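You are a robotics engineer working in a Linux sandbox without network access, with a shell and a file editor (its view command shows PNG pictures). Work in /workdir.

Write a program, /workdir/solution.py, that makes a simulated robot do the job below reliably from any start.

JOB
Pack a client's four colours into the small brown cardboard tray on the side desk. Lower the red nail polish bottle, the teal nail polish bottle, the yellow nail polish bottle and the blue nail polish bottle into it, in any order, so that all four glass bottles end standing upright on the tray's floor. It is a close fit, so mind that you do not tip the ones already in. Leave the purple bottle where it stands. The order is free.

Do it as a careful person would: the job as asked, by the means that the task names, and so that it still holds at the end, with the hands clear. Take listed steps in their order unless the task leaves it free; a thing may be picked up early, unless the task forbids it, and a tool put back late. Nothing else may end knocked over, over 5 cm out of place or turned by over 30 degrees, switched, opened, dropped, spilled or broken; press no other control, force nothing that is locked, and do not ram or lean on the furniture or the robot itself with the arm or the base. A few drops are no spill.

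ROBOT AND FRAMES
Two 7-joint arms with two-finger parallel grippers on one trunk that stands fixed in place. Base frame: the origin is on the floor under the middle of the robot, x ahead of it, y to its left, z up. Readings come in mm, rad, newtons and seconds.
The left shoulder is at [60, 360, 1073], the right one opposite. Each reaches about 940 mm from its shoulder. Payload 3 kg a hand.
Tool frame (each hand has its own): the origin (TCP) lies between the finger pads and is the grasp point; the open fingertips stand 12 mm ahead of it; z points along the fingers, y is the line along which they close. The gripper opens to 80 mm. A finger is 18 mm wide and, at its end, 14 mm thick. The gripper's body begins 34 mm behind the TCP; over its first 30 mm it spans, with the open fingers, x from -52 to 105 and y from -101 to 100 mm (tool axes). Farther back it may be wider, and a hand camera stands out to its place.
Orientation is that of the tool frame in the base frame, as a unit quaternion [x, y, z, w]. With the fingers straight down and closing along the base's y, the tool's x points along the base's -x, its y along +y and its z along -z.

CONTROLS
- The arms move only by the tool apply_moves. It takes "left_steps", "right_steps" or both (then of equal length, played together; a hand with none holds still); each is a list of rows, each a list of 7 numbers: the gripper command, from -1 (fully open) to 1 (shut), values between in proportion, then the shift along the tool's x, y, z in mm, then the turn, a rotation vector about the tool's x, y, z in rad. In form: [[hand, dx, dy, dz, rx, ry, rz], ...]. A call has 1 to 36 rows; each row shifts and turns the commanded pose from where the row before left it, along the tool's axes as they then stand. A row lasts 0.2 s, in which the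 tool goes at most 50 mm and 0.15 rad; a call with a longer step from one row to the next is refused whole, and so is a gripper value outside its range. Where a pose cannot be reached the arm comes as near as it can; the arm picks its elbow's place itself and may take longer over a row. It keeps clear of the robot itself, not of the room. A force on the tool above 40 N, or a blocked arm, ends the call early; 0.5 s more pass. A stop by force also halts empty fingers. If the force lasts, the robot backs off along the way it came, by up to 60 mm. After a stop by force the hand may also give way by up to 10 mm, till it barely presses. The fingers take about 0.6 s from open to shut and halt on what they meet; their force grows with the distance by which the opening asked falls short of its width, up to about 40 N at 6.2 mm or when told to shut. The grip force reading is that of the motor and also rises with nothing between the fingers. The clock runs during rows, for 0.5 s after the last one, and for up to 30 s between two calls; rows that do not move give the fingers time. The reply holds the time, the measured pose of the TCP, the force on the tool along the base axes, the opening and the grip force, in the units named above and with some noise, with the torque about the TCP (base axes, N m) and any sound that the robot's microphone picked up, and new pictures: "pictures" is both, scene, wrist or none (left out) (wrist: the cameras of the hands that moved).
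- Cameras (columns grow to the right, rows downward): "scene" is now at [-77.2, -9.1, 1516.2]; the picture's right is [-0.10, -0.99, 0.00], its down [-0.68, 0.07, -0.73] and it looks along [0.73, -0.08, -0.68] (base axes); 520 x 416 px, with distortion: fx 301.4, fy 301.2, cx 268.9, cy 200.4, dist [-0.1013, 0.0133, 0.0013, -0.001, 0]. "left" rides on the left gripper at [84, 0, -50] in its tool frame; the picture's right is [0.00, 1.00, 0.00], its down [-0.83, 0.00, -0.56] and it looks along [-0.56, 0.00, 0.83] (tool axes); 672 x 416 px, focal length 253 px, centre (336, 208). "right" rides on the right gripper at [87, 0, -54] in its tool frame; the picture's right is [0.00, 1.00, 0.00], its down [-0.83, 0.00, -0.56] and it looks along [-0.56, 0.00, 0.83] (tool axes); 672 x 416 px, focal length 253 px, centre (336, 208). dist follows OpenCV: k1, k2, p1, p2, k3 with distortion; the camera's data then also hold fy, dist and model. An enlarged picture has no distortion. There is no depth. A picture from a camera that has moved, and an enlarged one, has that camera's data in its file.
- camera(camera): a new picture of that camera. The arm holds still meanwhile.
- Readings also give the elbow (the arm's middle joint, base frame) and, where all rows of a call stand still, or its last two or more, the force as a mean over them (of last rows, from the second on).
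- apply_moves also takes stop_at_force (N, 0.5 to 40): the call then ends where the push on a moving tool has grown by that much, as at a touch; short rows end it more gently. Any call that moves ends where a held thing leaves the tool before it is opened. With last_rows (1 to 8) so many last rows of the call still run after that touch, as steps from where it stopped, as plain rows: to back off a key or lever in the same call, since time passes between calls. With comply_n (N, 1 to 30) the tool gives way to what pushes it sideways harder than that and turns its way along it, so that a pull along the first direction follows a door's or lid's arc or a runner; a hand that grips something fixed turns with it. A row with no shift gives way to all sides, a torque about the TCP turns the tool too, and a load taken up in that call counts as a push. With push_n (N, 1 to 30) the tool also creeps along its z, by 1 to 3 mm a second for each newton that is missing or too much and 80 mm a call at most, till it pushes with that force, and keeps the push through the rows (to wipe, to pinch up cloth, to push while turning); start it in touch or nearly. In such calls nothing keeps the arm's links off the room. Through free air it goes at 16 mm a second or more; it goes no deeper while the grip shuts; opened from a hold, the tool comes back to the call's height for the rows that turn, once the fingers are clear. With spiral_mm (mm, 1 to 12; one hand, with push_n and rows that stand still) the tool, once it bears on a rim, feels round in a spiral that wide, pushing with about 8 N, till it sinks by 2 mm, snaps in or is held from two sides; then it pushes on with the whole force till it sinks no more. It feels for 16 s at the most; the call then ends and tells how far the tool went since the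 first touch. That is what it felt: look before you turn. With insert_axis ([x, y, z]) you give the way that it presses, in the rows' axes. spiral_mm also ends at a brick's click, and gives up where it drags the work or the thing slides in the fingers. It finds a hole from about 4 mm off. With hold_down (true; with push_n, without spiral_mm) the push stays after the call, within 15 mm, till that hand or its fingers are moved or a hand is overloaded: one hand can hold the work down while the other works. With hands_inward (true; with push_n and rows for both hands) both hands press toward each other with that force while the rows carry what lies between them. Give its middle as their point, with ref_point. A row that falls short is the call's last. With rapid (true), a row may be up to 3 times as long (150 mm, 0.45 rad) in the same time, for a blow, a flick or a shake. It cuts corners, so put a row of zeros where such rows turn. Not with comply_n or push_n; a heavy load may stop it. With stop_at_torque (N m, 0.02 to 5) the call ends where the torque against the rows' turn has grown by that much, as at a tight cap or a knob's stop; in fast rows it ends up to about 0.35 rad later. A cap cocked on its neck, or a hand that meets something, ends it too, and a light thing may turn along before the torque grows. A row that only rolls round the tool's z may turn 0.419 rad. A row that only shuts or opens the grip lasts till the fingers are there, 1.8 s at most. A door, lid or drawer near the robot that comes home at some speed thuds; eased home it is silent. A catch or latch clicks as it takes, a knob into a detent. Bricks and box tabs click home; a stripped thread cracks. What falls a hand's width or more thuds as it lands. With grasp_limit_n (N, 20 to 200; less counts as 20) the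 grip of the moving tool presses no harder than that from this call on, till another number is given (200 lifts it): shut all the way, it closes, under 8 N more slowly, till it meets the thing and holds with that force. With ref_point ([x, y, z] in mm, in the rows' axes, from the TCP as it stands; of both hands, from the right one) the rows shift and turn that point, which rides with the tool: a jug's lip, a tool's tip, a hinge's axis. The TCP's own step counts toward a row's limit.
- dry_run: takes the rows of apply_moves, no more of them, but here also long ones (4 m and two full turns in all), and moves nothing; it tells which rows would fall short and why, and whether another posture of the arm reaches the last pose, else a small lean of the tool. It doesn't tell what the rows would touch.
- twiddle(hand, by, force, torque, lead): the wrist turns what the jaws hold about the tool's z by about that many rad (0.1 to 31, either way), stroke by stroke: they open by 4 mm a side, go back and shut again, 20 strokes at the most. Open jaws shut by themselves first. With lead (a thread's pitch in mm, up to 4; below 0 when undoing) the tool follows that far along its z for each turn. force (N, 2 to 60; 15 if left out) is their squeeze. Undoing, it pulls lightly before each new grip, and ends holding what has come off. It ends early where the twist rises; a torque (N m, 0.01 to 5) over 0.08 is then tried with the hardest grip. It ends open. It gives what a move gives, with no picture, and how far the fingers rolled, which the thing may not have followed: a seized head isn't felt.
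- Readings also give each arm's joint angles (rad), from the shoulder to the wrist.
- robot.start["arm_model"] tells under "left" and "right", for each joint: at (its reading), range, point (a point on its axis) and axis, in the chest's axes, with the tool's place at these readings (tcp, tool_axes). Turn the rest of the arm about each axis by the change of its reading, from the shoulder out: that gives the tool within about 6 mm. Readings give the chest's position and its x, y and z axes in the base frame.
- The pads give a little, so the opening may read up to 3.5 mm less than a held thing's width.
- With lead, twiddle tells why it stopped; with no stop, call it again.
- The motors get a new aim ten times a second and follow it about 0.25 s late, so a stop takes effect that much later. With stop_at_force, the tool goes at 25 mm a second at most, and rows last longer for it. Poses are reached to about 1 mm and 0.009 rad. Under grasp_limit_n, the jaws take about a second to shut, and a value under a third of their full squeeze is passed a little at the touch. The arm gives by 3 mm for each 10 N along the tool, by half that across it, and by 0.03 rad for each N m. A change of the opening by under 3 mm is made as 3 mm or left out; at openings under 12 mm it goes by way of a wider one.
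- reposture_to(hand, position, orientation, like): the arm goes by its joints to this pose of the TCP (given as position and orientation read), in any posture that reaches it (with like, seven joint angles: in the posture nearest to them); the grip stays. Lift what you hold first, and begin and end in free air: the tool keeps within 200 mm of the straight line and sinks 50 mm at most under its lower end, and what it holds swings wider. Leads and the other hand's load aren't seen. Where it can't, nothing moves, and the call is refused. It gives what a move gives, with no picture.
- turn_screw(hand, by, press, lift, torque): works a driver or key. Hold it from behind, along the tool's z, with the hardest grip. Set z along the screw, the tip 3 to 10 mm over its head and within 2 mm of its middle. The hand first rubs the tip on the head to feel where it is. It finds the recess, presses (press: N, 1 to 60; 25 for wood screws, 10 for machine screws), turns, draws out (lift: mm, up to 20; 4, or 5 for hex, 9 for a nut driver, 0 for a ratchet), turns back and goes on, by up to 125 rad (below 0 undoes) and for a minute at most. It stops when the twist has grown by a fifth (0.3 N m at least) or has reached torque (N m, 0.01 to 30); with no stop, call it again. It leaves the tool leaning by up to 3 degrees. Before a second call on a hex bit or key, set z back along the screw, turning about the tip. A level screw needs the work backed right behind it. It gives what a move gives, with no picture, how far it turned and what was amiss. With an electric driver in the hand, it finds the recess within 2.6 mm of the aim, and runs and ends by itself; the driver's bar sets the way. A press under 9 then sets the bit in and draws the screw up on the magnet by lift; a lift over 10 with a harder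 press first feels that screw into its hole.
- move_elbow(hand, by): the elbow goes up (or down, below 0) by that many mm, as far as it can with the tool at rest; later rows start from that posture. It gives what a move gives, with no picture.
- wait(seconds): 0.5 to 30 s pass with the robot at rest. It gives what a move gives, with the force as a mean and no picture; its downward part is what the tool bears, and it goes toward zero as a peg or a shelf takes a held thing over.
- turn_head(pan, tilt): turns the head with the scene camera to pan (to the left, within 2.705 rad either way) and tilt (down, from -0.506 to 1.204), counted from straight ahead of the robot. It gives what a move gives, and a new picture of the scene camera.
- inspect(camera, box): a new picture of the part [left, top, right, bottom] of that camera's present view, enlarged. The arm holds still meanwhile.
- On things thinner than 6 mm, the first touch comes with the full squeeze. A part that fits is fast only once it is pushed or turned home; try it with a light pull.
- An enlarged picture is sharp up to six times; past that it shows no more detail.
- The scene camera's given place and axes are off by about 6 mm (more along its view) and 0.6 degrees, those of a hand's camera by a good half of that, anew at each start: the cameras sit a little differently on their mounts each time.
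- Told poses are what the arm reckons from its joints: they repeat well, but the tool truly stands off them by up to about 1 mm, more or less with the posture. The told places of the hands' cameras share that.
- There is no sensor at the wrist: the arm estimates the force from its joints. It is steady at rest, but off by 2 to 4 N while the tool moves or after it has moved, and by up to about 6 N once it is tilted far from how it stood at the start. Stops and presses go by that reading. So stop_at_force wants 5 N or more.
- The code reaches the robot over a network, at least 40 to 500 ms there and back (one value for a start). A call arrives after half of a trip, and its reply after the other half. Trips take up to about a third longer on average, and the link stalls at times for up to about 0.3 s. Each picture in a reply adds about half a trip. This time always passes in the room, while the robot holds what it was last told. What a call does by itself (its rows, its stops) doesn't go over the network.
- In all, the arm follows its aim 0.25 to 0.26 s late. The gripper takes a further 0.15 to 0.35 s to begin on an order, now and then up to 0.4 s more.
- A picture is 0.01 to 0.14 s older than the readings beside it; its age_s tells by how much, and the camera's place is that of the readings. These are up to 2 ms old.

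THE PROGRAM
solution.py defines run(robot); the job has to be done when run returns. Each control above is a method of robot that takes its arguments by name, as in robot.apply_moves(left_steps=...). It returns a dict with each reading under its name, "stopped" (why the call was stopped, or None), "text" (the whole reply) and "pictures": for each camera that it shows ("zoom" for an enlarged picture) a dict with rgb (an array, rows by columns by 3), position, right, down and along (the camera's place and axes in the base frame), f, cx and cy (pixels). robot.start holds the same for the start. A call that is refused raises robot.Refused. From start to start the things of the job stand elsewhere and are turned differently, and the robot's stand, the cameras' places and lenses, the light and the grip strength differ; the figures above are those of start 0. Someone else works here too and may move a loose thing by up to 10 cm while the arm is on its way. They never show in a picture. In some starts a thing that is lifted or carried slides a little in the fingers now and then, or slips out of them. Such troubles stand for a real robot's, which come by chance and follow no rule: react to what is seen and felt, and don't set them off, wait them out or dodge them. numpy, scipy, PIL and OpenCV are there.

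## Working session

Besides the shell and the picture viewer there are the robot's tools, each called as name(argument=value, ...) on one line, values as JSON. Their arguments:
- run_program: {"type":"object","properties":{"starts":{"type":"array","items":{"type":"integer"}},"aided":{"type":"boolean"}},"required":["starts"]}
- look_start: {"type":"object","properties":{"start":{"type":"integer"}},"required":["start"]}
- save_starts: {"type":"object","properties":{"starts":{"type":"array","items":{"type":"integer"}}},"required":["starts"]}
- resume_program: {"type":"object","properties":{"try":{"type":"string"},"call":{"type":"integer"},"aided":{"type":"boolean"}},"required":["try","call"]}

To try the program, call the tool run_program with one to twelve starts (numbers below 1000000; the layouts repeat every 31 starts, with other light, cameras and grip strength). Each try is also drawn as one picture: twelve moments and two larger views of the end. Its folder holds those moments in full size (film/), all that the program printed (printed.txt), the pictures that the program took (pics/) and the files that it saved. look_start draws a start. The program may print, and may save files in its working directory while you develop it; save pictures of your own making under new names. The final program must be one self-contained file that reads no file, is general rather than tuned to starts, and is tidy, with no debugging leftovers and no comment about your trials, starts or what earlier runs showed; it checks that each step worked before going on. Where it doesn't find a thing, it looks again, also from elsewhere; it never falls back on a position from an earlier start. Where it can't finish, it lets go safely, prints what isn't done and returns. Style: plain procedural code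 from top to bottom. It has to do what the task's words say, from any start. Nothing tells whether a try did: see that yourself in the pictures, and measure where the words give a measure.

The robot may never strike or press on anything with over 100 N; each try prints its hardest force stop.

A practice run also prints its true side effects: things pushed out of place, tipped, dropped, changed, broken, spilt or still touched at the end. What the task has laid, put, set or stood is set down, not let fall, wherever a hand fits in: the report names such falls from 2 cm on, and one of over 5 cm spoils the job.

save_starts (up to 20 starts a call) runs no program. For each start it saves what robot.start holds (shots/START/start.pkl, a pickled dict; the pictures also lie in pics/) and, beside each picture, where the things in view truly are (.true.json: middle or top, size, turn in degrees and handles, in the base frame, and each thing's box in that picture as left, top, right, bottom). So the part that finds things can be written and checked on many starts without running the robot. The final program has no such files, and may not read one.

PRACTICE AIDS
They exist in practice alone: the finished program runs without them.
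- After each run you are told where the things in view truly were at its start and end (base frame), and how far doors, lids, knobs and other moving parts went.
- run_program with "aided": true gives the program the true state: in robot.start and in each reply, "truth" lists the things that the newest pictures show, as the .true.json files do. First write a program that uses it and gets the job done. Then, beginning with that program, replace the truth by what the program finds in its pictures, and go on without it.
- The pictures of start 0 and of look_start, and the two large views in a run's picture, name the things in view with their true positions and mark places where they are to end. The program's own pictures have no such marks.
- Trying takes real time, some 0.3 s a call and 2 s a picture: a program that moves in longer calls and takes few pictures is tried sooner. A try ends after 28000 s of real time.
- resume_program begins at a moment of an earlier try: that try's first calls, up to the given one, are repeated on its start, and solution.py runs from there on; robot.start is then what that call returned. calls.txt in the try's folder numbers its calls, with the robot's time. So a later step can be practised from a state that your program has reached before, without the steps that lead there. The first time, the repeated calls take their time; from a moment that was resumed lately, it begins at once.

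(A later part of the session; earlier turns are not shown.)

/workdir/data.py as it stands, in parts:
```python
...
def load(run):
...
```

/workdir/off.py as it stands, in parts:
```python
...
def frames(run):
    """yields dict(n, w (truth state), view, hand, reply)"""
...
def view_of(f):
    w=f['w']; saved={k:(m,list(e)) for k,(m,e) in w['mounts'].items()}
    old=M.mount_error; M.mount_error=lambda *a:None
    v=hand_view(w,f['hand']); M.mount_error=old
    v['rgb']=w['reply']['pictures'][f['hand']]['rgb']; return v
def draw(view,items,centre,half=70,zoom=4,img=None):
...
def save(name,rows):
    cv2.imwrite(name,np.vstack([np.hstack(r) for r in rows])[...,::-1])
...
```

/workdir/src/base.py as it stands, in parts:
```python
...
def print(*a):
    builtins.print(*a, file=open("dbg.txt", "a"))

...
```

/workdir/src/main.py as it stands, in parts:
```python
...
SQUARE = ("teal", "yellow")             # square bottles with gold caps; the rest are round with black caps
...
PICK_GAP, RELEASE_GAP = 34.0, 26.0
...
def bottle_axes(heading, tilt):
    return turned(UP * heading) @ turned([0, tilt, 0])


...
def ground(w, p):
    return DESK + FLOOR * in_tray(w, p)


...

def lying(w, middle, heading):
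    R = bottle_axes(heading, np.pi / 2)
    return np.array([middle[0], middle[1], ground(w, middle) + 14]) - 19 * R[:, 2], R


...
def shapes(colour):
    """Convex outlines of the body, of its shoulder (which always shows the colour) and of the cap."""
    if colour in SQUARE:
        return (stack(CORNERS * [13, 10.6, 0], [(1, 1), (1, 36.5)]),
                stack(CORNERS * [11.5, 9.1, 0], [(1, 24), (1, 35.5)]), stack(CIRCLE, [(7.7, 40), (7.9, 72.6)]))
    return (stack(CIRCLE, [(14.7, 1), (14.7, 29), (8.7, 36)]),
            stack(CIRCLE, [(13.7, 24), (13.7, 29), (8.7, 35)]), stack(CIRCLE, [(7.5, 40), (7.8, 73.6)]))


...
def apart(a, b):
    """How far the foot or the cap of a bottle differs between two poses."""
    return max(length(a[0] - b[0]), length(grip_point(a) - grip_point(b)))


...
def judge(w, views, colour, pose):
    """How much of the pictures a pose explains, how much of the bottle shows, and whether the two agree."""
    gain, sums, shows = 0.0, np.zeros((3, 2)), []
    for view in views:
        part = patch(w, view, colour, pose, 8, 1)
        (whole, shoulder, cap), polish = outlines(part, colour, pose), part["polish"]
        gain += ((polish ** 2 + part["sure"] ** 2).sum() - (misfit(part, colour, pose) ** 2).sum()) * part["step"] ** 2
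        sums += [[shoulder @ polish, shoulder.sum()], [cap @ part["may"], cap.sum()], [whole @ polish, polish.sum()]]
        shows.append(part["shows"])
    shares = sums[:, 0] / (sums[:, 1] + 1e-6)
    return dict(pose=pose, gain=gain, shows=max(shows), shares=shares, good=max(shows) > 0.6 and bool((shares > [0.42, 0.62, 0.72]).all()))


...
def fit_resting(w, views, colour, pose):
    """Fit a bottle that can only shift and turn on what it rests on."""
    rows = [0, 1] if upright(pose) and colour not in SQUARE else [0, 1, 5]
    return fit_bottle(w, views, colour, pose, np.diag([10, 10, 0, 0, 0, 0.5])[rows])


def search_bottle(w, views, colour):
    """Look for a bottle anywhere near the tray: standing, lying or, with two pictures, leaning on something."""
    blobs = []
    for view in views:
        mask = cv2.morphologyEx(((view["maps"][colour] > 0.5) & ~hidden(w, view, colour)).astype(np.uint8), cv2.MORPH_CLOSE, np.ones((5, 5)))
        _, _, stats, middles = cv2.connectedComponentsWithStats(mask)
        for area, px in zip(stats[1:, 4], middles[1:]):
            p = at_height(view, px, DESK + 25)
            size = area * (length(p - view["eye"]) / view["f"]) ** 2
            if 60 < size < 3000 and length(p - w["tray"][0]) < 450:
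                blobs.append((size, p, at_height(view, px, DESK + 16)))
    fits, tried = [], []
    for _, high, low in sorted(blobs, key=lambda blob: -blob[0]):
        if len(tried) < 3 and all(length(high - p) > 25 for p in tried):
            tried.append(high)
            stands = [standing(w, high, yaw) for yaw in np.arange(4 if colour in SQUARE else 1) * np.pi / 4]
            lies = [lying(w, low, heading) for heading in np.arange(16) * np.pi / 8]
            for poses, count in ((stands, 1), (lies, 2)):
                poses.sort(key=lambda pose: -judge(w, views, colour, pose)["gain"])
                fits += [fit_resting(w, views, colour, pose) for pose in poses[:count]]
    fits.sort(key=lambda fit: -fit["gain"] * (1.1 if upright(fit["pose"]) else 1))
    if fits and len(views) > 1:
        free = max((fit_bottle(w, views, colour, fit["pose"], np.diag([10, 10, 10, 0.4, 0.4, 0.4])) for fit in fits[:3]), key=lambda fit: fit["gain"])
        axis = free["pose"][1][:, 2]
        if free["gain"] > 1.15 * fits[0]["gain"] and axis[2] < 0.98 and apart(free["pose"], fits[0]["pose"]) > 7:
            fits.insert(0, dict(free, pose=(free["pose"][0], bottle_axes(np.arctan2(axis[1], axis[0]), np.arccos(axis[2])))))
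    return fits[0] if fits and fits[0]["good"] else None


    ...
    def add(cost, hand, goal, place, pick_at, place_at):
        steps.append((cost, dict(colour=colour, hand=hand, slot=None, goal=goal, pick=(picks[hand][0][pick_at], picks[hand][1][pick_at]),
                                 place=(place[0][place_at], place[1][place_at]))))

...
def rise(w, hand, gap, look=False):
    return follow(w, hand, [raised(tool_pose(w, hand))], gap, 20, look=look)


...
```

```bash
cd /workdir; sed -n 420,760p src/main.py
```

```text
def observe(w, views, focus=None):
    """Bring the bottles up to date: track those that one picture shows, find afresh those that two show.

    A bottle that doesn't agree with the pictures becomes doubtful."""
    for colour in COLOURS:
        known = w["bottles"].get(colour)
        shows = [judge(w, [view], colour, known)["shows"] if known and colour != focus else 1 for view in views]
        if max(shows, default=0) < 0.75:
            continue
        sighted = [view for view, share in zip(views, shows) if share > 0.45]
        fit = fit_resting(w, sighted, colour, known) if known and len(sighted) == 1 else None
        if fit and fit["good"]:
            if colour == focus or apart(fit["pose"], known) > 8:
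                w["bottles"][colour] = fit["pose"]
        elif not fit or fit["shows"] > 0.6 or colour == focus:
            fit = search_bottle(w, sighted, colour)
            if fit:
                w["bottles"][colour] = fit["pose"]
            if fit and (len(sighted) > 1 or upright(fit["pose"])):
                w["doubtful"].discard(colour)
            elif colour in w["bottles"]:
                w["doubtful"].add(colour)


def see_in_hand(w, hand, colour, held):
    """The pose of a held bottle in the tool frame, as it may have slid outward or swung between the pads."""
    view, (p, R) = hand_view(w, hand), tool_pose(w, hand)
    foot, axes = p + R @ held[0], R @ held[1]
    axis, still = axes[:, 2], np.zeros(3)
    freedom = np.reshape([(6 * axis, still), (still, 0.03 * R[:, 1])] + [(still, 0.2 * axis)] * (colour in SQUARE), (-1, 6))
    fits = [fit_bottle(w, [view], colour, (foot - slide * axis, axes), freedom) for slide in (0, 12)]
    fits = [fit for fit in fits if fit["good"] and (foot - fit["pose"][0]) @ axis > -2.5]
    if fits:
        foot, axes = max(fits, key=lambda fit: fit["gain"])["pose"]
    w["bottles"][colour] = foot, axes
    return view, ((foot - p) @ R, R.T @ axes)


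# ---------------------------------------------------------------- the arm's room and reach

def shoulder_of(hand):
    return np.array([60.0, 360.0 * SIDE[hand], 1073.0])


def bearing(hand, p):
    way = p - shoulder_of(hand)
    return np.arctan2(way[..., 1], way[..., 0])


def swing_of(hand, p, R):
    """How far the hand is turned from camera-outward, counted the way that its last joint can go."""
    yaw = np.arctan2(R[..., 1, 0] + R[..., 0, 1], R[..., 0, 0] - R[..., 1, 1])
    return (SIDE[hand] * (yaw - bearing(hand, p)) + np.pi / 4) % (2 * np.pi) - np.pi / 4


def wrist_of(hand, p, R):
    z = R[..., 2]
    flange = p - 207 * z
    out = flange - shoulder_of(hand)
    out = out - z * (out * z).sum(-1)[..., None]
    return flange - 88 * out / length(out)[..., None]


def bend_of(hand, p, R):
    """How much steeper the fingers point than the forearm with the elbow up. Below zero the arm would drop its elbow."""
    reach, z = wrist_of(hand, p, R) - shoulder_of(hand), R[..., 2]
    span = length(reach)
    forearm = np.arcsin(reach[..., 2] / span) - np.arccos(np.minimum((span ** 2 + 393 ** 2 - 327 ** 2) / (2 * 393 * span), 1))
    return forearm - np.arctan2(z[..., 2], (z * reach)[..., :2].sum(-1) / length(reach[..., :2]))


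def hand_boxes(gap):
    """Low and high corners of boxes round one half of the hand: pad, finger, body, camera, flange."""
    g = gap / 2
    return np.array([[[-9, g, -7], [9, g + 14, 12]], [[-10, g + 3, -12], [10, g + 19, -7]], [[-11, g + 6, -34], [11, g + 26, -12]],
                     [[-52, 0, -110], [52, 101, -34]], [[52, 0, -100], [93, 20, -34]], [[93, 0, -100], [106, 20, -48]],
                     [[-58, 0, -260], [58, 58, -110]]])


def hand_depth(R, gap):
    """How far the hand's lowest corner lies below the TCP."""
    down = -R[..., None, None, 2, :] * [1, np.nan, 1]
    down[..., 1] = abs(R[..., None, None, 2, 1])
    return (hand_boxes(gap) * down).max(-2).sum(-1).max(-1)


def hand_room(hand, p, R, gap, points):
    """The least distance from the hand and wrist to the points, for each of several poses."""
    q = np.einsum("snj,sjk->snk", points - p[:, None], R)
    q[..., 1] = abs(q[..., 1])
    room = [length(np.maximum(np.maximum(low - q, q - high), 0)) for low, high in hand_boxes(gap)]
    return np.min(room + [length(points - wrist_of(hand, p, R)[:, None]) - 65], axis=(0, 2))


def bottle_room(pose, points):
    """The least distance from a bottle to the points."""
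    q = (points - pose[0]) @ pose[1]
    return min(np.hypot(np.maximum(length(q[:, :2]) - radius, 0), np.maximum(abs(q[:, 2] - middle) - 19, 0)).min()
               for radius, middle in ((17, 19), (8.5, 55)))


def obstacles(w, without=()):
    """Points on the tray's walls and on the known bottles."""
    walls = np.vstack([np.linspace(a, b, 10, endpoint=False) for a, b in zip(CORNERS, np.roll(CORNERS, 1, 0))]) * [*(OPENING + 1), 0]
    return np.vstack([placed(walls + height * UP, w["tray"]) for height in (RIM / 2, RIM)]
                     + [placed(BOTTLE_SKIN, pose) for colour, pose in w["bottles"].items() if colour not in without])


def crowding(w, hand, stance, gap, points):
    """The cost of coming close to the points, for each usable stance."""
    ps, Rs, cost = stance
    usable, extra = np.isfinite(cost), np.zeros(cost.shape)
    if usable.any():
        room = hand_room(hand, ps[usable], Rs[usable], gap, points)
        extra[usable] = np.where(room < 1.5, np.inf, np.maximum(12 - room, 0) ** 2 / 4)
    return extra


def stances(w, hand, pose, gap, points, tilts):
    """All tool poses on a bottle's cap, by tilt and yaw, with the cost of each (infinite where it won't do).

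    The hand is to stay over the desk or between it and the robot, where no wall can be."""
    Rs = pose[1] @ GRIPS
    rise = np.maximum(ground(w, grip_point(pose)) + 1.0 + hand_depth(Rs, gap) - grip_point(pose)[2], 0)
    ps = grip_point(pose) + rise[..., None] * UP
    swing, bend = swing_of(hand, ps, Rs), bend_of(hand, ps, Rs)
    lean = np.degrees(Rs[..., 2] @ turned(UP * bearing(hand, ps[0, 0])))
    stretch = np.maximum(*(length(wrist_of(hand, ps + h * UP, Rs) - shoulder_of(hand)) for h in (0, 70)))
    cost = (length(lean[..., :2] - [8, 0]) ** 2 / 90 + 2 * abs(swing) + rise ** 2 / 2
            + (np.maximum(stretch - 670, 0) / 10) ** 2 + (np.maximum(0.3 - bend, 0) / 0.06) ** 2)
    usable = (tilts[:, None] & (rise < (0.1 if upright(pose) else 6.5)) & (stretch < 712) & (bend > -0.05)
              & (swing > -0.35) & (swing < 3.8) & (Rs[..., 2, 2] < -0.5) & (abs(Rs[..., 2, 1]) < 0.27))
    outline = (ps[usable][:, None] + HAND_OUTLINE @ Rs[usable].transpose(0, 2, 1)).reshape(-1, 3)
    beyond = -inside_hull(w["desk"] + [shoulder_of(h) for h in SIDE], outline).reshape(-1, len(HAND_OUTLINE)).min(1)
    cost[usable] += np.where(beyond > (70 if upright(pose) else 15), np.inf, np.maximum(beyond + 15, 0) ** 2 / 20)
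    for other, p, R in w["out of reach"]:
        if other == hand:
            usable &= (length(ps - p) > 20) | ((Rs * R).sum((-1, -2)) < 2.94)
    stance = ps, Rs, np.where(usable, cost, np.inf)
    return ps, Rs, stance[2] + crowding(w, hand, stance, gap, points)


def sweep(hand, start, goal):
    """Tool poses along a straight line, the hand turning the way round that its last joint allows."""
    ends = []
    for p, R in (start, goal):
        swing = swing_of(hand, p, R)
        ends.append([*p, swing, *turn_between(tool_axes(bearing(hand, p) + SIDE[hand] * swing, 0), R)])
    way = np.subtract(ends[1], ends[0])
    count = int(max(length(way[:3]) / 12, length(way[3:]) / 0.06)) + 2
    return [(x[:3], turned(x[4:]) @ tool_axes(bearing(hand, x[:3]) + SIDE[hand] * x[3], 0)) for x in np.linspace(*ends, count)]


def raised(pose, gap=80.0):
    """A tool pose, lifted as far as needed to pass over everything on the desk."""
    return pose[0] + UP * max(TRAVEL + hand_depth(pose[1], gap) - pose[0][2], 0), pose[1]


def travel_path(hand, start, goal):
    return [raised(pose) for pose in sweep(hand, raised(start), raised(goal))]


def carry_path(w, hand, colour, held, start, goal, least):
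    """Tool poses to above the goal that keep the held bottle as low as the things on its way allow."""
    points, line = obstacles(w, [colour]), sweep(hand, start, goal)
    skin = placed(BOTTLE_SKIN, held)
    Rs = np.array([R for _, R in line])
    base = np.array([[p[0], p[1], DESK + max(-(skin @ R[2]).min(), hand_depth(R, 16))] for p, R in line])
    for height in np.arange(least, 100, 2.5):
        ps = base + (height - 4) * UP
        if (hand_room(hand, ps, Rs, 16, points).min() > 2
                and all(bottle_room((p + R @ held[0], R @ held[1]), points) > 4.9 for p, R in zip(ps, Rs))):
            break
    return list(zip(base + height * UP, Rs)), height


# ---------------------------------------------------------------- planning

def slot_pose(w, slot):
    return placed(SLOTS[slot], w["tray"]), w["tray"][1]


def packed_slots(w):
    """The slot of each wanted bottle that stands in the tray and leaves the other slots free."""
    inside = {c: w["bottles"][c][0] for c in WANTED if c in w["bottles"] and upright(w["bottles"][c]) and in_tray(w, w["bottles"][c][0])}
    if len(inside) == len(WANTED):
        return dict(zip(inside, range(4)))
    distances = {c: length(placed(SLOTS, w["tray"]) - p) for c, p in inside.items()}
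    return {c: int(d.argmin()) for c, d in distances.items() if np.sort(d)[1] > 35}


def way_blocked(a, b, others):
    """The cost of the bottles that stand on the straight way between two places."""
    line = np.linspace(a[:2], b[:2], 30)
    return sum(25.0 * (length(line - p[:2]).min() < 32) for p in others)


def plan_packing(w):
    """The first step of the best order, choice of slots, hands and grips for the bottles that stand ready."""
    bottles, packed = w["bottles"], packed_slots(w)
    ready = frozenset(c for c in WANTED if c in bottles and c not in packed and upright(bottles[c]))
    fixed = obstacles(w, ready)
    others = [placed(BOTTLE_SKIN, pose) for c, pose in bottles.items() if c not in ready and c not in packed]
    free = frozenset(k for k in range(4) if k not in packed.values() and all(bottle_room(slot_pose(w, k), o) > 2 for o in others))
    sites = {c: bottles[c] for c in ready} | {k: slot_pose(w, k) for k in free}
    tilts, table = (TILTS > -0.2) & (TILTS < 0.65), {}
    for hand, (site, pose) in itertools.product(SIDE, sites.items()):
        gap = PICK_GAP if site in ready else RELEASE_GAP
        stance = stances(w, hand, pose, gap, fixed, tilts)
        near = {s: crowding(w, hand, stance, gap, placed(BOTTLE_SKIN, sites[s]))[tilts] for s in sites if s != site}
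        table[hand, site] = [a[tilts] for a in stance] + [near]
    askew = 6 * np.sin(2 * (YAWS[:, None] - YAWS)) ** 2

    @functools.lru_cache(None)
    def best(left, empty):
        result = (300.0 * len(left), None)
        for colour, slot in itertools.product(sorted(left), sorted(empty)):
            present = (left - {colour}) | (free - empty)
            if any(length(sites[s][0] - sites[slot][0]) < 35 for s in present):
                continue
            rest = best(left - {colour}, empty - {slot})[0] + length(sites[colour][0] - sites[slot][0]) / 10
            rest += way_blocked(sites[colour][0], sites[slot][0], [sites[s][0] for s in present] + [bottles[c][0] for c in bottles if c not in ready])
            for hand in SIDE:
                (p0, R0, cost0, near0), (p1, R1, cost1, near1) = table[hand, colour], table[hand, slot]
                cost = (cost0 + sum(near0[s] for s in present))[:, :, None] + (cost1 + sum(near1[s] for s in present))[:, None]
                cost = cost + abs(swing_of(hand, p0, R0)[:, :, None] - swing_of(hand, p1, R1)[:, None]) + askew * (colour in SQUARE)
                t, i, j = np.unravel_index(cost.argmin(), cost.shape)
                total = cost[t, i, j] + rest + 2.0 * (left == ready and hand != w["hand"])
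                if total < result[0]:
                    result = (total, dict(colour=colour, hand=hand, slot=slot, goal=sites[slot], pick=(p0[t, i], R0[t, i]), place=(p1[t, j], R1[t, j])))
        return result

    return best(ready, free)[1]


def free_spots(w, points):
    """Bare places on the desk, well in from its edges and in easy reach."""
    grid = w["tray"][0] + np.mgrid[-320:321:40, -320:321:40, :1].reshape(3, -1).T
    return [p for p in grid[inside_hull(w["desk"], grid) > 65] if length((points - p)[:, :2]).min() > 45
            and not in_tray(w, p) and min(length((p - shoulder_of(hand))[:2]) for hand in SIDE) < 760]


def plan_righting(w, colour):
    """A step that stands a fallen bottle on the desk, or else lays it where it can be stood up from."""
    start, points, every = w["bottles"][colour], obstacles(w, [colour]), np.ones(len(TILTS), bool)
    others = [pose[0] for c, pose in w["bottles"].items() if c != colour] + [w["tray"][0]] * (not in_tray(w, start[0]))
    picks = {hand: stances(w, hand, start, PICK_GAP, points, every) for hand in SIDE}
    steps, sites = [], []

    def add(cost, hand, goal, place, pick_at, place_at):
        steps.append((cost, dict(colour=colour, hand=hand, slot=None, goal=goal, pick=(picks[hand][0][pick_at], picks[hand][1][pick_at]),
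                                 place=(place[0][place_at], place[1][place_at]))))

    for spot, hand in itertools.product(free_spots(w, points), SIDE):
        goal, way = standing(w, spot, 0), length(spot - start[0]) / 15 + way_blocked(start[0], spot, others)
        place = stances(w, hand, goal, RELEASE_GAP, points, abs(TILTS) < 0.9)
        cost = picks[hand][2].min(1) + place[2].min(1) + way
        t = cost.argmin()
        add(cost[t], hand, goal, place, (t, picks[hand][2][t].argmin()), (t, place[2][t].argmin()))
        sites.append((place[2][TILTS < -0.8].min() + way, spot, hand))
    for (onward, spot, second), heading in itertools.product(sorted(sites, key=lambda site: site[0])[:16], np.arange(12) * np.pi / 6):
        goal = lying(w, spot, heading)
        onward += stances(w, second, goal, PICK_GAP, points, abs(TILTS + 0.85) < 0.05)[2].min()
        for hand in SIDE:
            if np.isfinite(onward + picks[hand][2].min()) and bottle_room(goal, points) > 15:
                place = stances(w, hand, goal, PICK_GAP, points, np.isfinite(picks[hand][2]).any(1))
                cost = 30 + picks[hand][2] + place[2] + onward
                at = np.unravel_index(cost.argmin(), cost.shape)
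                add(cost[at], hand, goal, place, at, at)
    return min((item for item in steps if np.isfinite(item[0])), key=lambda item: item[0], default=(0, None))[1]


def plan(w):
    for colour in WANTED:
        step = colour in w["bottles"] and not upright(w["bottles"][colour]) and plan_righting(w, colour)
        if step:
            return step
    return plan_packing(w)


# ---------------------------------------------------------------- moving

def tool_pose(w, hand):
    return np.array(w["reply"][hand + "_position"]), Rotation.from_quat(w["reply"][hand + "_orientation"]).as_matrix()


def finger_gap(w, hand):
    return w["reply"][hand + "_finger_gap"]


def holding(w, hand):
    return 12.5 < finger_gap(w, hand) < 19.5


def rows_along(start, path, gap, speed):
    """Rows of at most speed mm that lead through the poses of a path; poses close together share a row."""
    def size(a, b):
        return max(length(b[0] - a[0]) / speed, length(turn_between(a[1], b[1])) / 0.13)

    rows, (p, R) = [], start
    for pose, following in zip(path, path[1:] + [None]):
        if following and size((p, R), following) <= 1:
            continue
        count = max(1, int(np.ceil(size((p, R), pose))))
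        shift, turn = (pose[0] - p) / count, turn_between(R, pose[1]) @ R / count
        rows += [[1 - gap / 40, *(shift @ R @ turned(turn * i)).tolist(), *turn.tolist()] for i in range(count)]
        p, R = pose
    return rows


def follow(w, hand, path, gap, speed=40.0, rest=1, look=False, **options):
    """Move along a path with a finger gap. True if the hand got to its end."""
    rows = rows_along(tool_pose(w, hand), path, gap, speed) + [[1 - gap / 40, 0, 0, 0, 0, 0, 0]] * rest
    for i in range(0, len(rows), 36):
        if look and i + 36 >= len(rows):
            options["pictures"] = "wrist"
        w["reply"] = w["robot"].apply_moves(**{hand + "_steps": rows[i:i + 36]}, **options)
        if w["reply"]["stopped"]:
            return False
    p, R = tool_pose(w, hand)
    return length(p - path[-1][0]) < 5 and length(turn_between(R, path[-1][1])) < 0.05


def reachable(w, hand, path):
    """Ask the robot whether the hand can follow a path from where it is."""
    rows = rows_along(tool_pose(w, hand), path, 40, 40)
    poses, (p, R) = [], tool_pose(w, hand)
    for row in rows:
        p, R = p + R @ row[1:4], R @ turned(row[4:])
        poses.append((p, R))
    poses = [tool_pose(w, hand)] + poses[::-1][::len(poses) // 37 + 1][::-1]
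    rows = [[0, *((p1 - p0) @ R0).tolist(), *(turn_between(R0, R1) @ R0).tolist()] for (p0, R0), (p1, R1) in zip(poses, poses[1:])]
    return hand + " hand would fall short" not in w["robot"].dry_run(**{hand + "_steps": rows})


def rise(w, hand, gap, look=False):
    return follow(w, hand, [raised(tool_pose(w, hand))], gap, 20, look=look)
```

```bash
cd /workdir; sed -n 760,1010p src/main.py; cat src/dev.py; cat off.py
```

```text
def travel(w, hand, goal, gap, look=False):
    """Take an empty hand over the desk to a pose, with the other hand out of the way."""
    if w["hand"] not in (None, hand):
        park(w, w["hand"])
    w["hand"] = hand
    return follow(w, hand, travel_path(hand, tool_pose(w, hand), goal), gap, look=look)


def park(w, hand):
    home = (shoulder_of(hand) + [340, 0, -60], tool_axes(0, 0))
    if length(tool_pose(w, hand)[0] - home[0]) > 10:
        follow(w, hand, travel_path(hand, tool_pose(w, hand), home), 60, rest=0)
    if w["hand"] == hand:
        w["hand"] = None


def look_down(w, point, height):
    """Two pictures of a place on the desk, taken some way apart by the hand that gets there best."""
    above, options = (point * [1, 1, 0] + (DESK + height - GRIP_HEIGHT) * UP, np.eye(3)), []
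    for hand in SIDE:
        ps, Rs, cost = stances(w, hand, above, 80, obstacles(w), (TILTS > 0.2) & (TILTS < 0.65))
        at = np.unravel_index(cost.argmin(), cost.shape)
        options.append((cost[at] + 4 * (hand != w["hand"]), hand, ps[at], Rs[at]))
    cost, hand, p, R = min(options, key=lambda option: option[0])
    if not np.isfinite(cost):
        return []
    p = p - R @ [60, 0, -38] * [1, 1, 0]
    return [hand_view(w, hand) for side in (-1, 1)
            if travel(w, hand, (p + 35 * side * R[:, 1], R), 70, look=True) or hand in w["reply"].get("pictures", {})]


def study(w, point):
    """Look closely at a place. False if the tray turns out not to be where it was."""
    views = look_down(w, point, 150)
    if not all([check_tray(w, view) for view in views]):
        return False
    observe(w, views)
    return True


def survey(w):
    """Find the tray and the bottles afresh: roughly with the head camera, then with a hand camera."""
    for hand in SIDE:
        park(w, hand)
    head = camera_of(w["reply"].get("pictures", {}).get("scene") or w["robot"].start["pictures"]["scene"])
    first = w["tray"][0] if w["tray"] else at_height(head, head["centre"], DESK)
    w.update(tray=None, bottles={}, doubtful=set())
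    for aim in [first] + [np.array([x, y, DESK]) for x in (750, 450) for y in (0, -400, 400)]:
        w["tray"] = find_tray(w, scene_view(w, aim), aim, 350)
        if w["tray"]:
            break
    else:
        return False
    view = scene_view(w, w["tray"][0])
    w["tray"] = rough = find_tray(w, view, w["tray"][0], 60) or w["tray"]
    observe(w, [view])
    w["desk"] = desk_outline(view, rough[0]) + [p for p, _ in w["bottles"].values()] + list(placed(100 * CORNERS, rough))
    for height in (160, 200, 130):
        views = look_down(w, rough[0], height)
        trays = [tray for tray in (find_tray(dict(w, bottles={}), view, rough[0], 140) for view in views) if tray]
        if trays:
            break
    else:
        return False
    w["tray"] = (np.mean([p for p, _ in trays], 0), trays[0][1])
    shift = w["tray"][0] - rough[0]
    w["bottles"] = {colour: (p + shift, R) for colour, (p, R) in w["bottles"].items()}
    observe(w, views)
    if any(colour not in w["bottles"] for colour in COLOURS):
        observe(w, look_down(w, w["tray"][0], 205))
    return True


# ---------------------------------------------------------------- handling a bottle

def take(w, step):
    """Check the bottle from above and from close by, then grip its cap. Returns its pose in the tool frame, or None."""
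    hand, colour, (p, R) = step["hand"], step["colour"], step["pick"]
    planned = w["bottles"][colour]
    if not travel(w, hand, (p, R), PICK_GAP, look=True):
        w["out of reach"].append((hand, p, R))
        return None
    view = hand_view(w, hand)
    w["lost"] = not check_tray(w, view)
    observe(w, [view], focus=colour)
    seen = w["bottles"][colour]
    if w["lost"] or w["doubtful"] & set(WANTED) or apart(seen, planned) > 6:
        return None
    p = p + grip_point(seen) - grip_point(planned)
    down = follow(w, hand, [(p + 45 * UP, R)], PICK_GAP, 20, rest=0) and follow(w, hand, [(p, R)], PICK_GAP, 5, look=True, stop_at_force=9)
    if down:
        fit = fit_resting(w, [hand_view(w, hand)], colour, seen)
        if fit["good"] and apart(fit["pose"], seen) < 6:
            follow(w, hand, [(p, R)], 0, rest=0)
            if holding(w, hand):
                p, R = tool_pose(w, hand)
                offset, axes = (grip_point(seen) - p) @ R * [1, 0, 1], R.T @ seen[1]
                return offset - GRIP_HEIGHT * axes[:, 2], axes
            follow(w, hand, [tool_pose(w, hand)], PICK_GAP, rest=2)
    rise(w, hand, PICK_GAP)
    w["doubtful"].add(colour)
    return None


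def resting_pose(w, step, held):
    """The tool pose at which the held bottle rests on its goal."""
    goal, R = step["goal"] if step["slot"] is None else slot_pose(w, step["slot"]), step["place"][1]
    R = turned(UP * (turn_between(step["goal"][1], goal[1]) @ UP)) @ R
    askew = np.cross(R @ held[1][:, 2], goal[1][:, 2])
    if length(askew) > 0.05:
        R = turned(askew) @ R
    return goal[0] - R @ held[0], R


def touch_down(w, hand, goal, firmly):
    """Lower a held bottle gently, if firmly then till it bears on something. Returns how far above the goal it stopped.

    A bottle that lies, or stands in a leaning hand, must not be pressed down: that would prise its cap off."""
    p, R = goal
    here = tool_pose(w, hand)[0]
    if follow(w, hand, [(np.append(p[:2], here[2]), R), (p + 3.5 * UP, R)], 0, 5, rest=0, stop_at_force=7) and firmly:
        for depth in (4, 10):
            follow(w, hand, [(p - depth * UP, R)], 0, 1.5, rest=0, stop_at_force=7)
            here = tool_pose(w, hand)[0]
            lag = here[2] - p[2] + depth
            if w["reply"]["stopped"]:
                break
            if lag > 2.2:
                follow(w, hand, [(here + (lag - 1) * UP, R)], 0, 2, rest=0)
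                break
    return tool_pose(w, hand)[0][2] - p[2]


def let_go(w, hand, look=False):
    follow(w, hand, [tool_pose(w, hand)], RELEASE_GAP, rest=2)
    return rise(w, hand, RELEASE_GAP, look)


def deliver(w, step, held):
    """Lift the held bottle, carry it low to its goal and set it down; if that goes wrong, take it back."""
    hand, colour = step["hand"], step["colour"]
    origin = w["bottles"][colour]
    back = dict(step, slot=None, goal=origin, place=tool_pose(w, hand))
    height, lifted = 12.0, False
    for attempt in range(10):
        goal = resting_pose(w, step, held)
        path, height = carry_path(w, hand, colour, held, tool_pose(w, hand), goal, height)
        if lifted and length((goal[0] - tool_pose(w, hand)[0])[:2]) < 4:
            above = touch_down(w, hand, goal, upright(step["goal"]) and goal[1][2, 2] < -0.8)
            if holding(w, hand) and above > 6:
                w["reply"] = {**w["reply"], **w["robot"].camera(camera=hand)}
                held = see_in_hand(w, hand, colour, held)[1]
                above = tool_pose(w, hand)[0][2] - resting_pose(w, step, held)[0][2]
            if holding(w, hand) and (above < 6 or step is back):
                p, R = tool_pose(w, hand)
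                foot, axes = p + R @ held[0], R @ held[1]
                w["bottles"][colour] = (standing(w, foot, np.arctan2(axes[1, 0], axes[0, 0])) if upright(step["goal"])
                                        else (foot, bottle_axes(np.arctan2(axes[1, 2], axes[0, 2]), np.arccos(axes[2, 2]))))
                if let_go(w, hand, look=True):
                    observe(w, [hand_view(w, hand)])
                if step["slot"] is None:
                    w["doubtful"].add(colour)
                return
            lifted = False
            path = carry_path(w, hand, colour, held, tool_pose(w, hand), goal, height)[0]
        arrived = holding(w, hand) and follow(w, hand, path if lifted else path[:1], 0, 22, look=True)
        if not holding(w, hand):
            break
        if arrived:
            view, held = see_in_hand(w, hand, colour, held)
            w["lost"] = w["lost"] or not check_tray(w, view)
        else:
            w["out of reach"].append((hand, *step["place"]))
        if not arrived or w["lost"] or attempt > 5 or -held[0] @ held[1][:, 2] > GRIP_HEIGHT + 16:
            step = back
        lifted = True
    if holding(w, hand):
        put_down(w, hand)
    else:
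        print(f"The {colour} bottle slipped out of the fingers.")
        rise(w, hand, 0)
        w["reply"] = w["robot"].wait(seconds=1.5)
    w["bottles"][colour] = standing(w, tool_pose(w, hand)[0], 0)
    w["doubtful"].add(colour)


def put_down(w, hand):
    """Set down whatever the hand holds right where it is."""
    p, R = tool_pose(w, hand)
    follow(w, hand, [(np.append(p[:2], DESK + 15), R)], 0, 4, stop_at_force=7)
    let_go(w, hand)


def carry_out(w, step):
    """Do one step, provided that the arm can go all of its way."""
    hand, pick, place = step["hand"], step["pick"], step["place"]
    if w["hand"] not in (None, hand):
        park(w, w["hand"])
    there = travel_path(hand, tool_pose(w, hand), pick) + [pick]
    onward = sweep(hand, (pick[0] + 45 * UP, pick[1]), (place[0] + 45 * UP, place[1])) + [place, raised(place)]
    if not reachable(w, hand, there + onward):
        w["out of reach"].append((hand, *(place if reachable(w, hand, there) else pick)))
        return
    held = take(w, step)
    if held:
        deliver(w, step, held)


def pack(w):
    """Work till all four bottles are seen standing in the tray, or nothing more can be done."""
    surveys, checked = 0, False
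    for _ in range(60):
        doubtful = [colour for colour in WANTED if colour in w["doubtful"]]
        if w["lost"]:
            if surveys == 5:
                return
            surveys += 1
            w["lost"] = not survey(w)
        elif doubtful:
            w["lost"] = not study(w, w["bottles"][doubtful[0]][0]) or doubtful[0] in w["doubtful"]
        elif step := plan(w):
            carry_out(w, step)
            checked = False
        elif not checked:
            w["lost"], checked = not study(w, w["tray"][0]), True
        elif any(colour not in w["bottles"] for colour in WANTED):
            w["lost"] = True
        else:
            return


def run(robot):
    w = {"robot": robot, "reply": robot.start, "hand": None, "mounts": {}, "tray": None, "bottles": {},
         "doubtful": set(), "lost": True, "desk": [], "out of reach": []}
    for hand in SIDE:
        hand_view(w, hand)
    try:
        pack(w)
    except robot.Refused as refusal:
        print("A move was refused:", refusal)
    for hand in SIDE:
        if holding(w, hand):
            put_down(w, hand)
        park(w, hand)
    done = [c for c, pose in w["bottles"].items() if upright(pose) and in_tray(w, pose[0]) and c not in w["doubtful"]]
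    missing = [colour for colour in WANTED if colour not in done]
    print("Not seen standing in the tray: " + ", ".join(missing) if missing else "All four bottles stand in the tray.")


# ================================================================ development wrapper
import pickle as _pickle, time as _time
_LOG = []; _T = {}
def _say(*a):
    print(*a, file=open("dbg.txt", "a"))
def _fmt(pose):
    a = pose[1][:, 2]
    return f"{np.round(pose[0] + 19 * a, 1)} tilt {np.degrees(np.arccos(min(a[2], 1))):.0f} head {np.degrees(np.arctan2(a[1], a[0]) if a[2] < .99 else np.arctan2(pose[1][1, 0], pose[1][0, 0])):.0f}"
def _true(pose):
    ts = [t for t in _T.get("truth", []) if t["name"] == "nail polish bottle"]
    if not ts: return ""
    c = pose[0] + 19 * pose[1][:, 2]; t = min(ts, key=lambda t: length(c - t["centre"]))
    return f"| err {np.round(c - t['centre'], 1)} tilt {t['tilt']} yaw {t['yaw']}"
class _Proxy:
    def __init__(s, r): s.r = r; s.start = r.start; s.Refused = r.Refused; s.n = 0
    def __getattr__(s, k):
        def call(**a):
            r = getattr(s.r, k)(**a); s.n += 1
            if r.get("pictures"): _T["truth"] = r.get("truth", []); _LOG.append((s.n, k, r))
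            if k == "apply_moves":
                h = "left" if "left_steps" in a else "right"
                _say(f"  #{s.n} t={r['time_s']} {h} rows {len(a[h + '_steps'])} p {r[h + '_position']} gap {r[h + '_finger_gap']} el {np.round(r[h + '_elbow']).astype(int)} F {r[h + '_wrist_force']}", (r["stopped"] or "")[:110], "PIC" * bool(r.get("pictures")), *[v for kk, v in r.items() if "sound" in kk or "heard" in kk or "short" in kk])
            elif k == "dry_run": _say(f"  #{s.n} dry", r["text"][:130])
            else: _say(f"  #{s.n}", k)
            return r
        return call
def _wrap(name, after):
    f = globals()[name]
    def g(*a, **k):
        t = _time.process_time(); before = dict(a[0]["bottles"]); r = f(*a, **k); after(r, before, _time.process_time() - t, *a, **k); return r
    globals()[name] = g
def _obs(r, before, dt, w, views, focus=None):
    _say(f"observe {len(views)} focus {focus} doubtful {w['doubtful'] or ''} {dt:.1f}s")
    for c, b in w["bottles"].items():
        if before.get(c) is not b: _say("     ", c, _fmt(b), _true(b))
_wrap("observe", _obs)
_wrap("see_in_hand", lambda r, b, dt, w, hand, c, held: _say("in hand", c, _fmt(w["bottles"][c]), _true(w["bottles"][c]), "grip at %.1f" % (-r[1][0] @ r[1][1][:, 2])))
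_wrap("plan", lambda s, b, dt, w: _say("PLAN", s and (s["colour"], s["hand"], s["slot"], _fmt(s["goal"]), [(round(np.degrees(swing_of(s["hand"], *s[k]))), round(np.degrees(np.arccos(min(1, -s[k][1][2, 2]))))) for k in ("pick", "place")]), f"{dt:.1f}s"))
_wrap("check_tray", lambda r, b, dt, w, v: _say("tray", r, np.round(w["tray"][0], 1), round(np.degrees(np.arctan2(w["tray"][1][1, 0], w["tray"][1][0, 0])), 1)))
_wrap("survey", lambda r, b, dt, w: _say("SURVEY", r, w["tray"] and np.round(w["tray"][0], 1), list(w["bottles"])))
_wrap("touch_down", lambda r, b, dt, *a: _say("touch %.1f" % r))
_wrap("carry_path", lambda r, b, dt, *a: _say("   height", r[1]))
#HOOK
_run = run
def run(robot):
    try:
        _run(_Proxy(robot))
    finally:
        _pickle.dump(_LOG, open("log.pkl", "wb"))
"""offline harness: views of logged runs made by main.py's own functions"""
import sys, pickle, glob, json, numpy as np, cv2
sys.path.insert(0, 'src')
import main as M
from main import *
from data import OFF, tray0
from scipy.optimize import linear_sum_assignment
def true_pose(b):
    a=(b['k']-b['c'])/np.linalg.norm(b['k']-b['c']); R=turned(UP*np.radians(b['yaw']))
    if b['tilt']>2: ax=np.cross(UP,a); R=turned(ax/(np.linalg.norm(ax)+1e-9)*np.arccos(a[2]))@R
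    else: a=UP
    return b['c']-19*a,R
def frames(run):
    """yields dict(n, w (truth state), view, hand, reply)"""
    s=int(run.split('start')[1]); T=tray0(s)
    th={c:dict(c=T+[*d,19],yaw=-45,tilt=0,k=T+[*d,56]) for c,d in OFF.items()}
    tray=(T.astype(float),turned(UP*np.radians(-45)))
    mounts={}
    log=pickle.load(open(run+'/log.pkl','rb'))
    out=[]
    for i,item in enumerate(log):
        r=item[-1]; n=item[0] if len(item)==3 else i
        truth=r.get('truth',[])
        seen=[t for t in truth if t['name']=='nail polish bottle']; caps=[t for t in truth if t['name']=='nail polish bottle cap']
        for t in truth:
            if t['name']=='trinket tray' and 'top' in t: tray=(np.array([*t['top'][:2],770.]),turned(UP*np.radians(t['yaw'])))
        names=list(th); now=set()
        if seen:
            C=np.array([[np.sqrt(np.linalg.norm(np.array(t['centre'])-th[c]['c']))+1000*((min(t['size'])<26)!=(c in('teal','yellow'))) for c in names] for t in seen])
            for a,j in zip(*linear_sum_assignment(C)):
                t=seen[a]; b=dict(c=np.array(t['centre'],float),yaw=t['yaw'],tilt=t['tilt']); b['k']=b['c']+[0,0,37]
                if t['tilt']>2 and caps:
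                    k=min(caps,key=lambda k:abs(np.linalg.norm(k['centre']-b['c'])-37)); b['k']=np.array(k['centre'],float)
                th[names[j]]=b; now.add(names[j])
        for name,p in r['pictures'].items():
            if name not in SIDE or name+'_finger_gap' not in r: continue
            w=dict(reply=r,mounts=mounts,tray=tray,bottles={c:true_pose(b) for c,b in th.items()},doubtful=set(),hand=name,desk=[])
            w['out of reach']=[]
            v=hand_view(w,name)
            out.append(dict(run=run,n=n,w=w,hand=name,seen=now))
    return out
def view_of(f):
    w=f['w']; saved={k:(m,list(e)) for k,(m,e) in w['mounts'].items()}
    old=M.mount_error; M.mount_error=lambda *a:None
    v=hand_view(w,f['hand']); M.mount_error=old
    v['rgb']=w['reply']['pictures'][f['hand']]['rgb']; return v
def draw(view,items,centre,half=70,zoom=4,img=None):
    img=view['rgb'] if img is None else img
    c=project(view,centre).round().astype(int); x0,y0=c-half
    Mx=np.array([[zoom,0,-x0*zoom+(zoom-1)/2],[0,zoom,-y0*zoom+(zoom-1)/2]],float)
    out=cv2.warpAffine(img,Mx,(2*half*zoom,2*half*zoom),flags=cv2.INTER_LINEAR)
    if out.ndim==2: out=np.dstack([(out*255).astype(np.uint8)]*3)
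    out=np.ascontiguousarray(out)
    for colour,pose,col in items:
        for sh in SHAPES[colour][::2]:
            px=(project(view,placed(sh,pose))-[x0,y0])*zoom+(zoom-1)/2
            cv2.polylines(out,[cv2.convexHull(px.round().astype(np.int32))],True,col,1)
    return out
def save(name,rows):
    cv2.imwrite(name,np.vstack([np.hstack(r) for r in rows])[...,::-1])
def all_frames(pat='*'):
    return [f for p in sorted(glob.glob(f'v/F_{pat}.pkl')) for f in pickle.load(open(p,'rb'))]
def tint_of(rgb):
    log = np.log(cv2.GaussianBlur(rgb.astype(np.float32), (0, 0), 0.7) + 8)
    tint = np.dstack([log[..., 0] - log[..., 1], log[..., 2] - log[..., 1], log.mean(2)])
    wood = tint[(abs(tint[..., 0] - 0.3) < 0.2) & (abs(tint[..., 1] + 0.46) < 0.24)]
    return tint - np.median(wood[wood[:, 2] >= np.percentile(wood[:, 2], 40)], 0)
```

```bash
cd /workdir; export OMP_NUM_THREADS=1; cat mkf.py; cat > t.py <<'E'
from off import *
import pickle
log=pickle.load(open('runs/011_start1/log.pkl','rb'))
pickle.dump(log[:32],open('runs/011_start1/log.pkl','wb')) if len(log)>32 else None
F=frames('runs/011_start1')
pickle.dump(F,open('v/F_011_start1.pkl','wb'))
rows=[]
for f in F:
    if f['n'] in (45,47,54):
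        v=view_of(f); w=f['w']; tp=w['bottles']['yellow']
        seen=lying(w,np.array([595.3,-187.6,784]),np.radians(-131))
        fit=fit_resting(w,[v],'yellow',seen)
        print(f['n'],fit['good'],fit['shows'],fit['shares'].round(2),apart(fit['pose'],seen), judge(w,[v],'yellow',tp)['shares'].round(2))
        c=tp[0]+38*tp[1][:,2]
        rows.append([draw(v,[('yellow',fit['pose'],(255,0,0)),('yellow',tp,(0,255,0))],c,110,2),draw(v,[],c,110,2,v['maps']['yellow']),draw(v,[],c,110,2,v['maps']['gold'])])
save('v/a.png',rows)
E
python t.py
```

```text
from off import *
import os
for run in sys.argv[1:]:
    F=frames(run); pickle.dump(F,open('v/F_'+os.path.basename(run)+'.pkl','wb')); print(run,len(F))
45 True 1 [0.99 0.83 0.86] 0.2979478544355332 [0.98 0.82 0.96]
47 False 1 [0.9  0.2  0.96] 2.1435991957237546 [0.98 0.23 0.98]
54 False 1 [0.91 0.23 0.96] 2.7406227868967337 [0.99 0.26 0.97]
```

View /workdir/v/a.png

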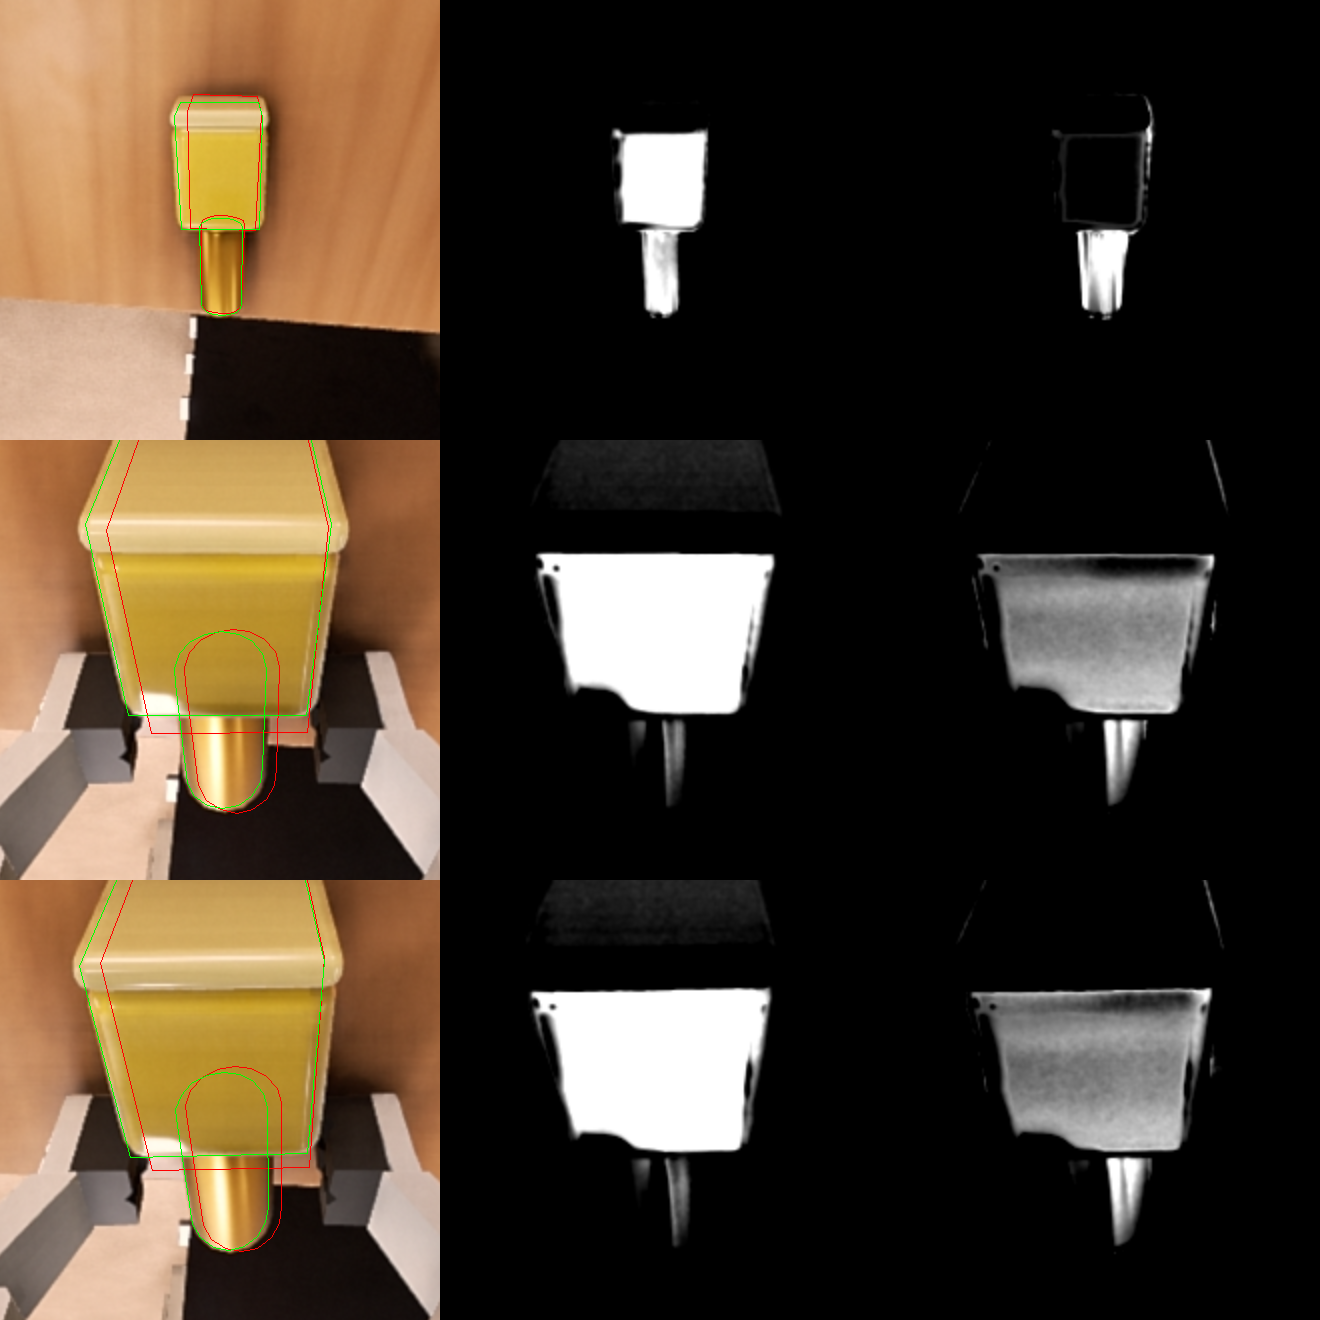

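```bash
cd /workdir; python - <<'E'
import re
s=open('src/main.py').read()
def rep(a,b,n=1):
    global s
    assert s.count(a)==n,(a,s.count(a))
    s=s.replace(a,b)
rep('''def lying(w, middle, heading):
    R = bottle_axes(heading, np.pi / 2)
    return np.array([middle[0], middle[1], ground(w, middle) + 14]) - 19 * R[:, 2], R''','''def lying(w, colour, middle, heading):
    R = bottle_axes(heading, np.pi / 2)
    return np.array([middle[0], middle[1], ground(w, middle) + (12.5 if colour in SQUARE else 15)]) - 19 * R[:, 2], R''')
rep('CORNERS * [13, 10.6, 0]','CORNERS * [10.6, 13, 0]')
rep('CORNERS * [11.5, 9.1, 0]','CORNERS * [9.1, 11.5, 0]')
rep('lying(w, low, heading)','lying(w, colour, low, heading)')
rep('lying(w, spot, heading)','lying(w, colour, spot, heading)')
rep('''    return dict(pose=pose, gain=gain, shows=max(shows), shares=shares, good=max(shows) > 0.6 and bool((shares > [0.42, 0.62, 0.72]).all()))''',
'''    body = max(shows) > 0.6 and shares[0] > 0.42 and shares[2] > 0.72
    return dict(pose=pose, gain=gain, shows=max(shows), shares=shares, body=body, good=body and shares[1] > 0.62)''')
rep('''whether the two agree."""''','''whether its body or all of it agrees."""''')
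rep('''if fit["good"] and (foot - fit["pose"][0]) @ axis > -2.5]''','''if fit["body"] and (foot - fit["pose"][0]) @ axis > -2.5]''')
rep('''        if fit["good"] and apart(fit["pose"], seen) < 6:''','''        if fit["body"] and apart(fit["pose"], seen) < 6:''')
rep('''    rise(w, hand, PICK_GAP)
    w["doubtful"].add(colour)''','''    rise(w, hand, PICK_GAP)
    w["ruled out"].append((hand, p, R))
    w["doubtful"].add(colour)''')
s=s.replace('"out of reach"','"ruled out"')
open('src/main.py','w').write(s)
E
sed -i "s/'out of reach'/'ruled out'/" off.py tp.py; grep -n "out of reach\|lying(" *.py | grep -v solution; cat ev4.py; cat tp.py
```

```text
t.py:11:        seen=lying(w,np.array([595.3,-187.6,784]),np.radians(-131))
tp.py:17:        w['bottles'][c]=lying(w,w['bottles'][c][0]+(T-w['bottles'][c][0])*.1,np.radians(hd)); t=time.time(); txt=''
from off import *
import collections
from multiprocessing import Pool
def job(p):
    out=[]; rng=np.random.default_rng(0)
    for f in pickle.load(open(p,'rb')):
        w=f['w']; h=f['hand']; p,R=tool_pose(w,h)
        if not holding(w,h): continue
        c=min(COLOURS,key=lambda c:length(grip_point(w['bottles'][c])-p)); b=w['bottles'][c]
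        if length(grip_point(b)-p)>30: continue
        held=((b[0]-p)@R,R.T@b[1]); true=-held[0]@held[1][:,2]
        for slide in (0,7,14):
            if true-slide<56: guess=(held[0]-held[1][:,2]*0,held[1]) 
            guess=(held[0]+held[1][:,2]*slide+[rng.normal(0,.7),0,0],held[1])
            w2=dict(w,bottles=dict(w['bottles']))
            v,got=see_in_hand(w2,h,c,guess)
            out.append((f['run'],f['n'],c,slide,true,-got[0]@got[1][:,2]-true,*(w2['bottles'][c][0]-b[0])@R,np.degrees(np.arccos(min(1,got[1][:,2]@held[1][:,2])))))
    return out
if __name__=='__main__':
    R=sum(Pool(2).map(job,sorted(glob.glob('v/F_*.pkl'))),[])
    for c in WANTED:
      for s in (0,7,14):
        a=np.array([r[5:] for r in R if r[2]==c and r[3]==s]); print(c,s,len(a),np.round(a.mean(0),1),np.round(a.std(0),1),np.round(abs(a).max(0),1))
    for r in R:
        if abs(r[5])>3 or abs(r[6])>3.5 or r[4]>61 and r[3]==0: print(r[:4],np.round(r[4:],1))
from off import *
import time
from multiprocessing import Pool
RUN={1:'runs/010_start1',2:'runs/010_start2',8:'runs/010_start8',4:'runs/009_start4',6:'runs/010_start6'}
def world(s):
    T=tray0(s).astype(float); tray=(T,turned(UP*np.radians(-45)))
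    w=dict(tray=tray,bottles={},hand=None); w['ruled out']=[]
    for k,d in OFF.items(): w['bottles'][k]=standing(w,T+[*d,0],-np.pi/4)
    pic=[r for n,k,r in pickle.load(open(RUN[s]+'/log.pkl','rb')) if n==6][0]['pictures']['zoom']
    v=dict(camera_of(pic),maps=colour_maps(pic['rgb']))
    w['desk']=desk_outline(v,T)+[p for p,_ in w['bottles'].values()]+list(placed(100*CORNERS,tray))
    return w
def job(a):
    s,c=a; w0=world(s); T=w0['tray'][0]; out=[]
    for hd in range(0,360,45):
        w=dict(w0,bottles=dict(w0['bottles']))
        w['bottles'][c]=lying(w,w['bottles'][c][0]+(T-w['bottles'][c][0])*.1,np.radians(hd)); t=time.time(); txt=''
        for i in range(8):
            if upright(w['bottles'][c]): break
            st=plan(w)
            if not st: txt+=' NONE'; break
            h=st['hand']
            if st['colour']!=c: txt+=' ['+st['colour']+']'
            else: txt+=f" | {h[0]} "+' '.join(f"sw{np.degrees(swing_of(h,*st[k])):.0f} l{np.degrees(np.arccos(-st[k][1][2,2])):.0f} b{bend_of(h,*st[k]):.2f}" for k in('pick','place'))+f" {np.round(st['goal'][0][:2]-T[:2]).astype(int)}"
            w['bottles'][st['colour']]=st['goal']
        out.append(f"{s} {c} {hd} {txt} {time.time()-t:.1f}s")
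    return '\n'.join(out)
if __name__=='__main__':
    for r in Pool(2).map(job,[(s,c) for s in (8,2,4) for c in ('blue','red')]): print(r)
```

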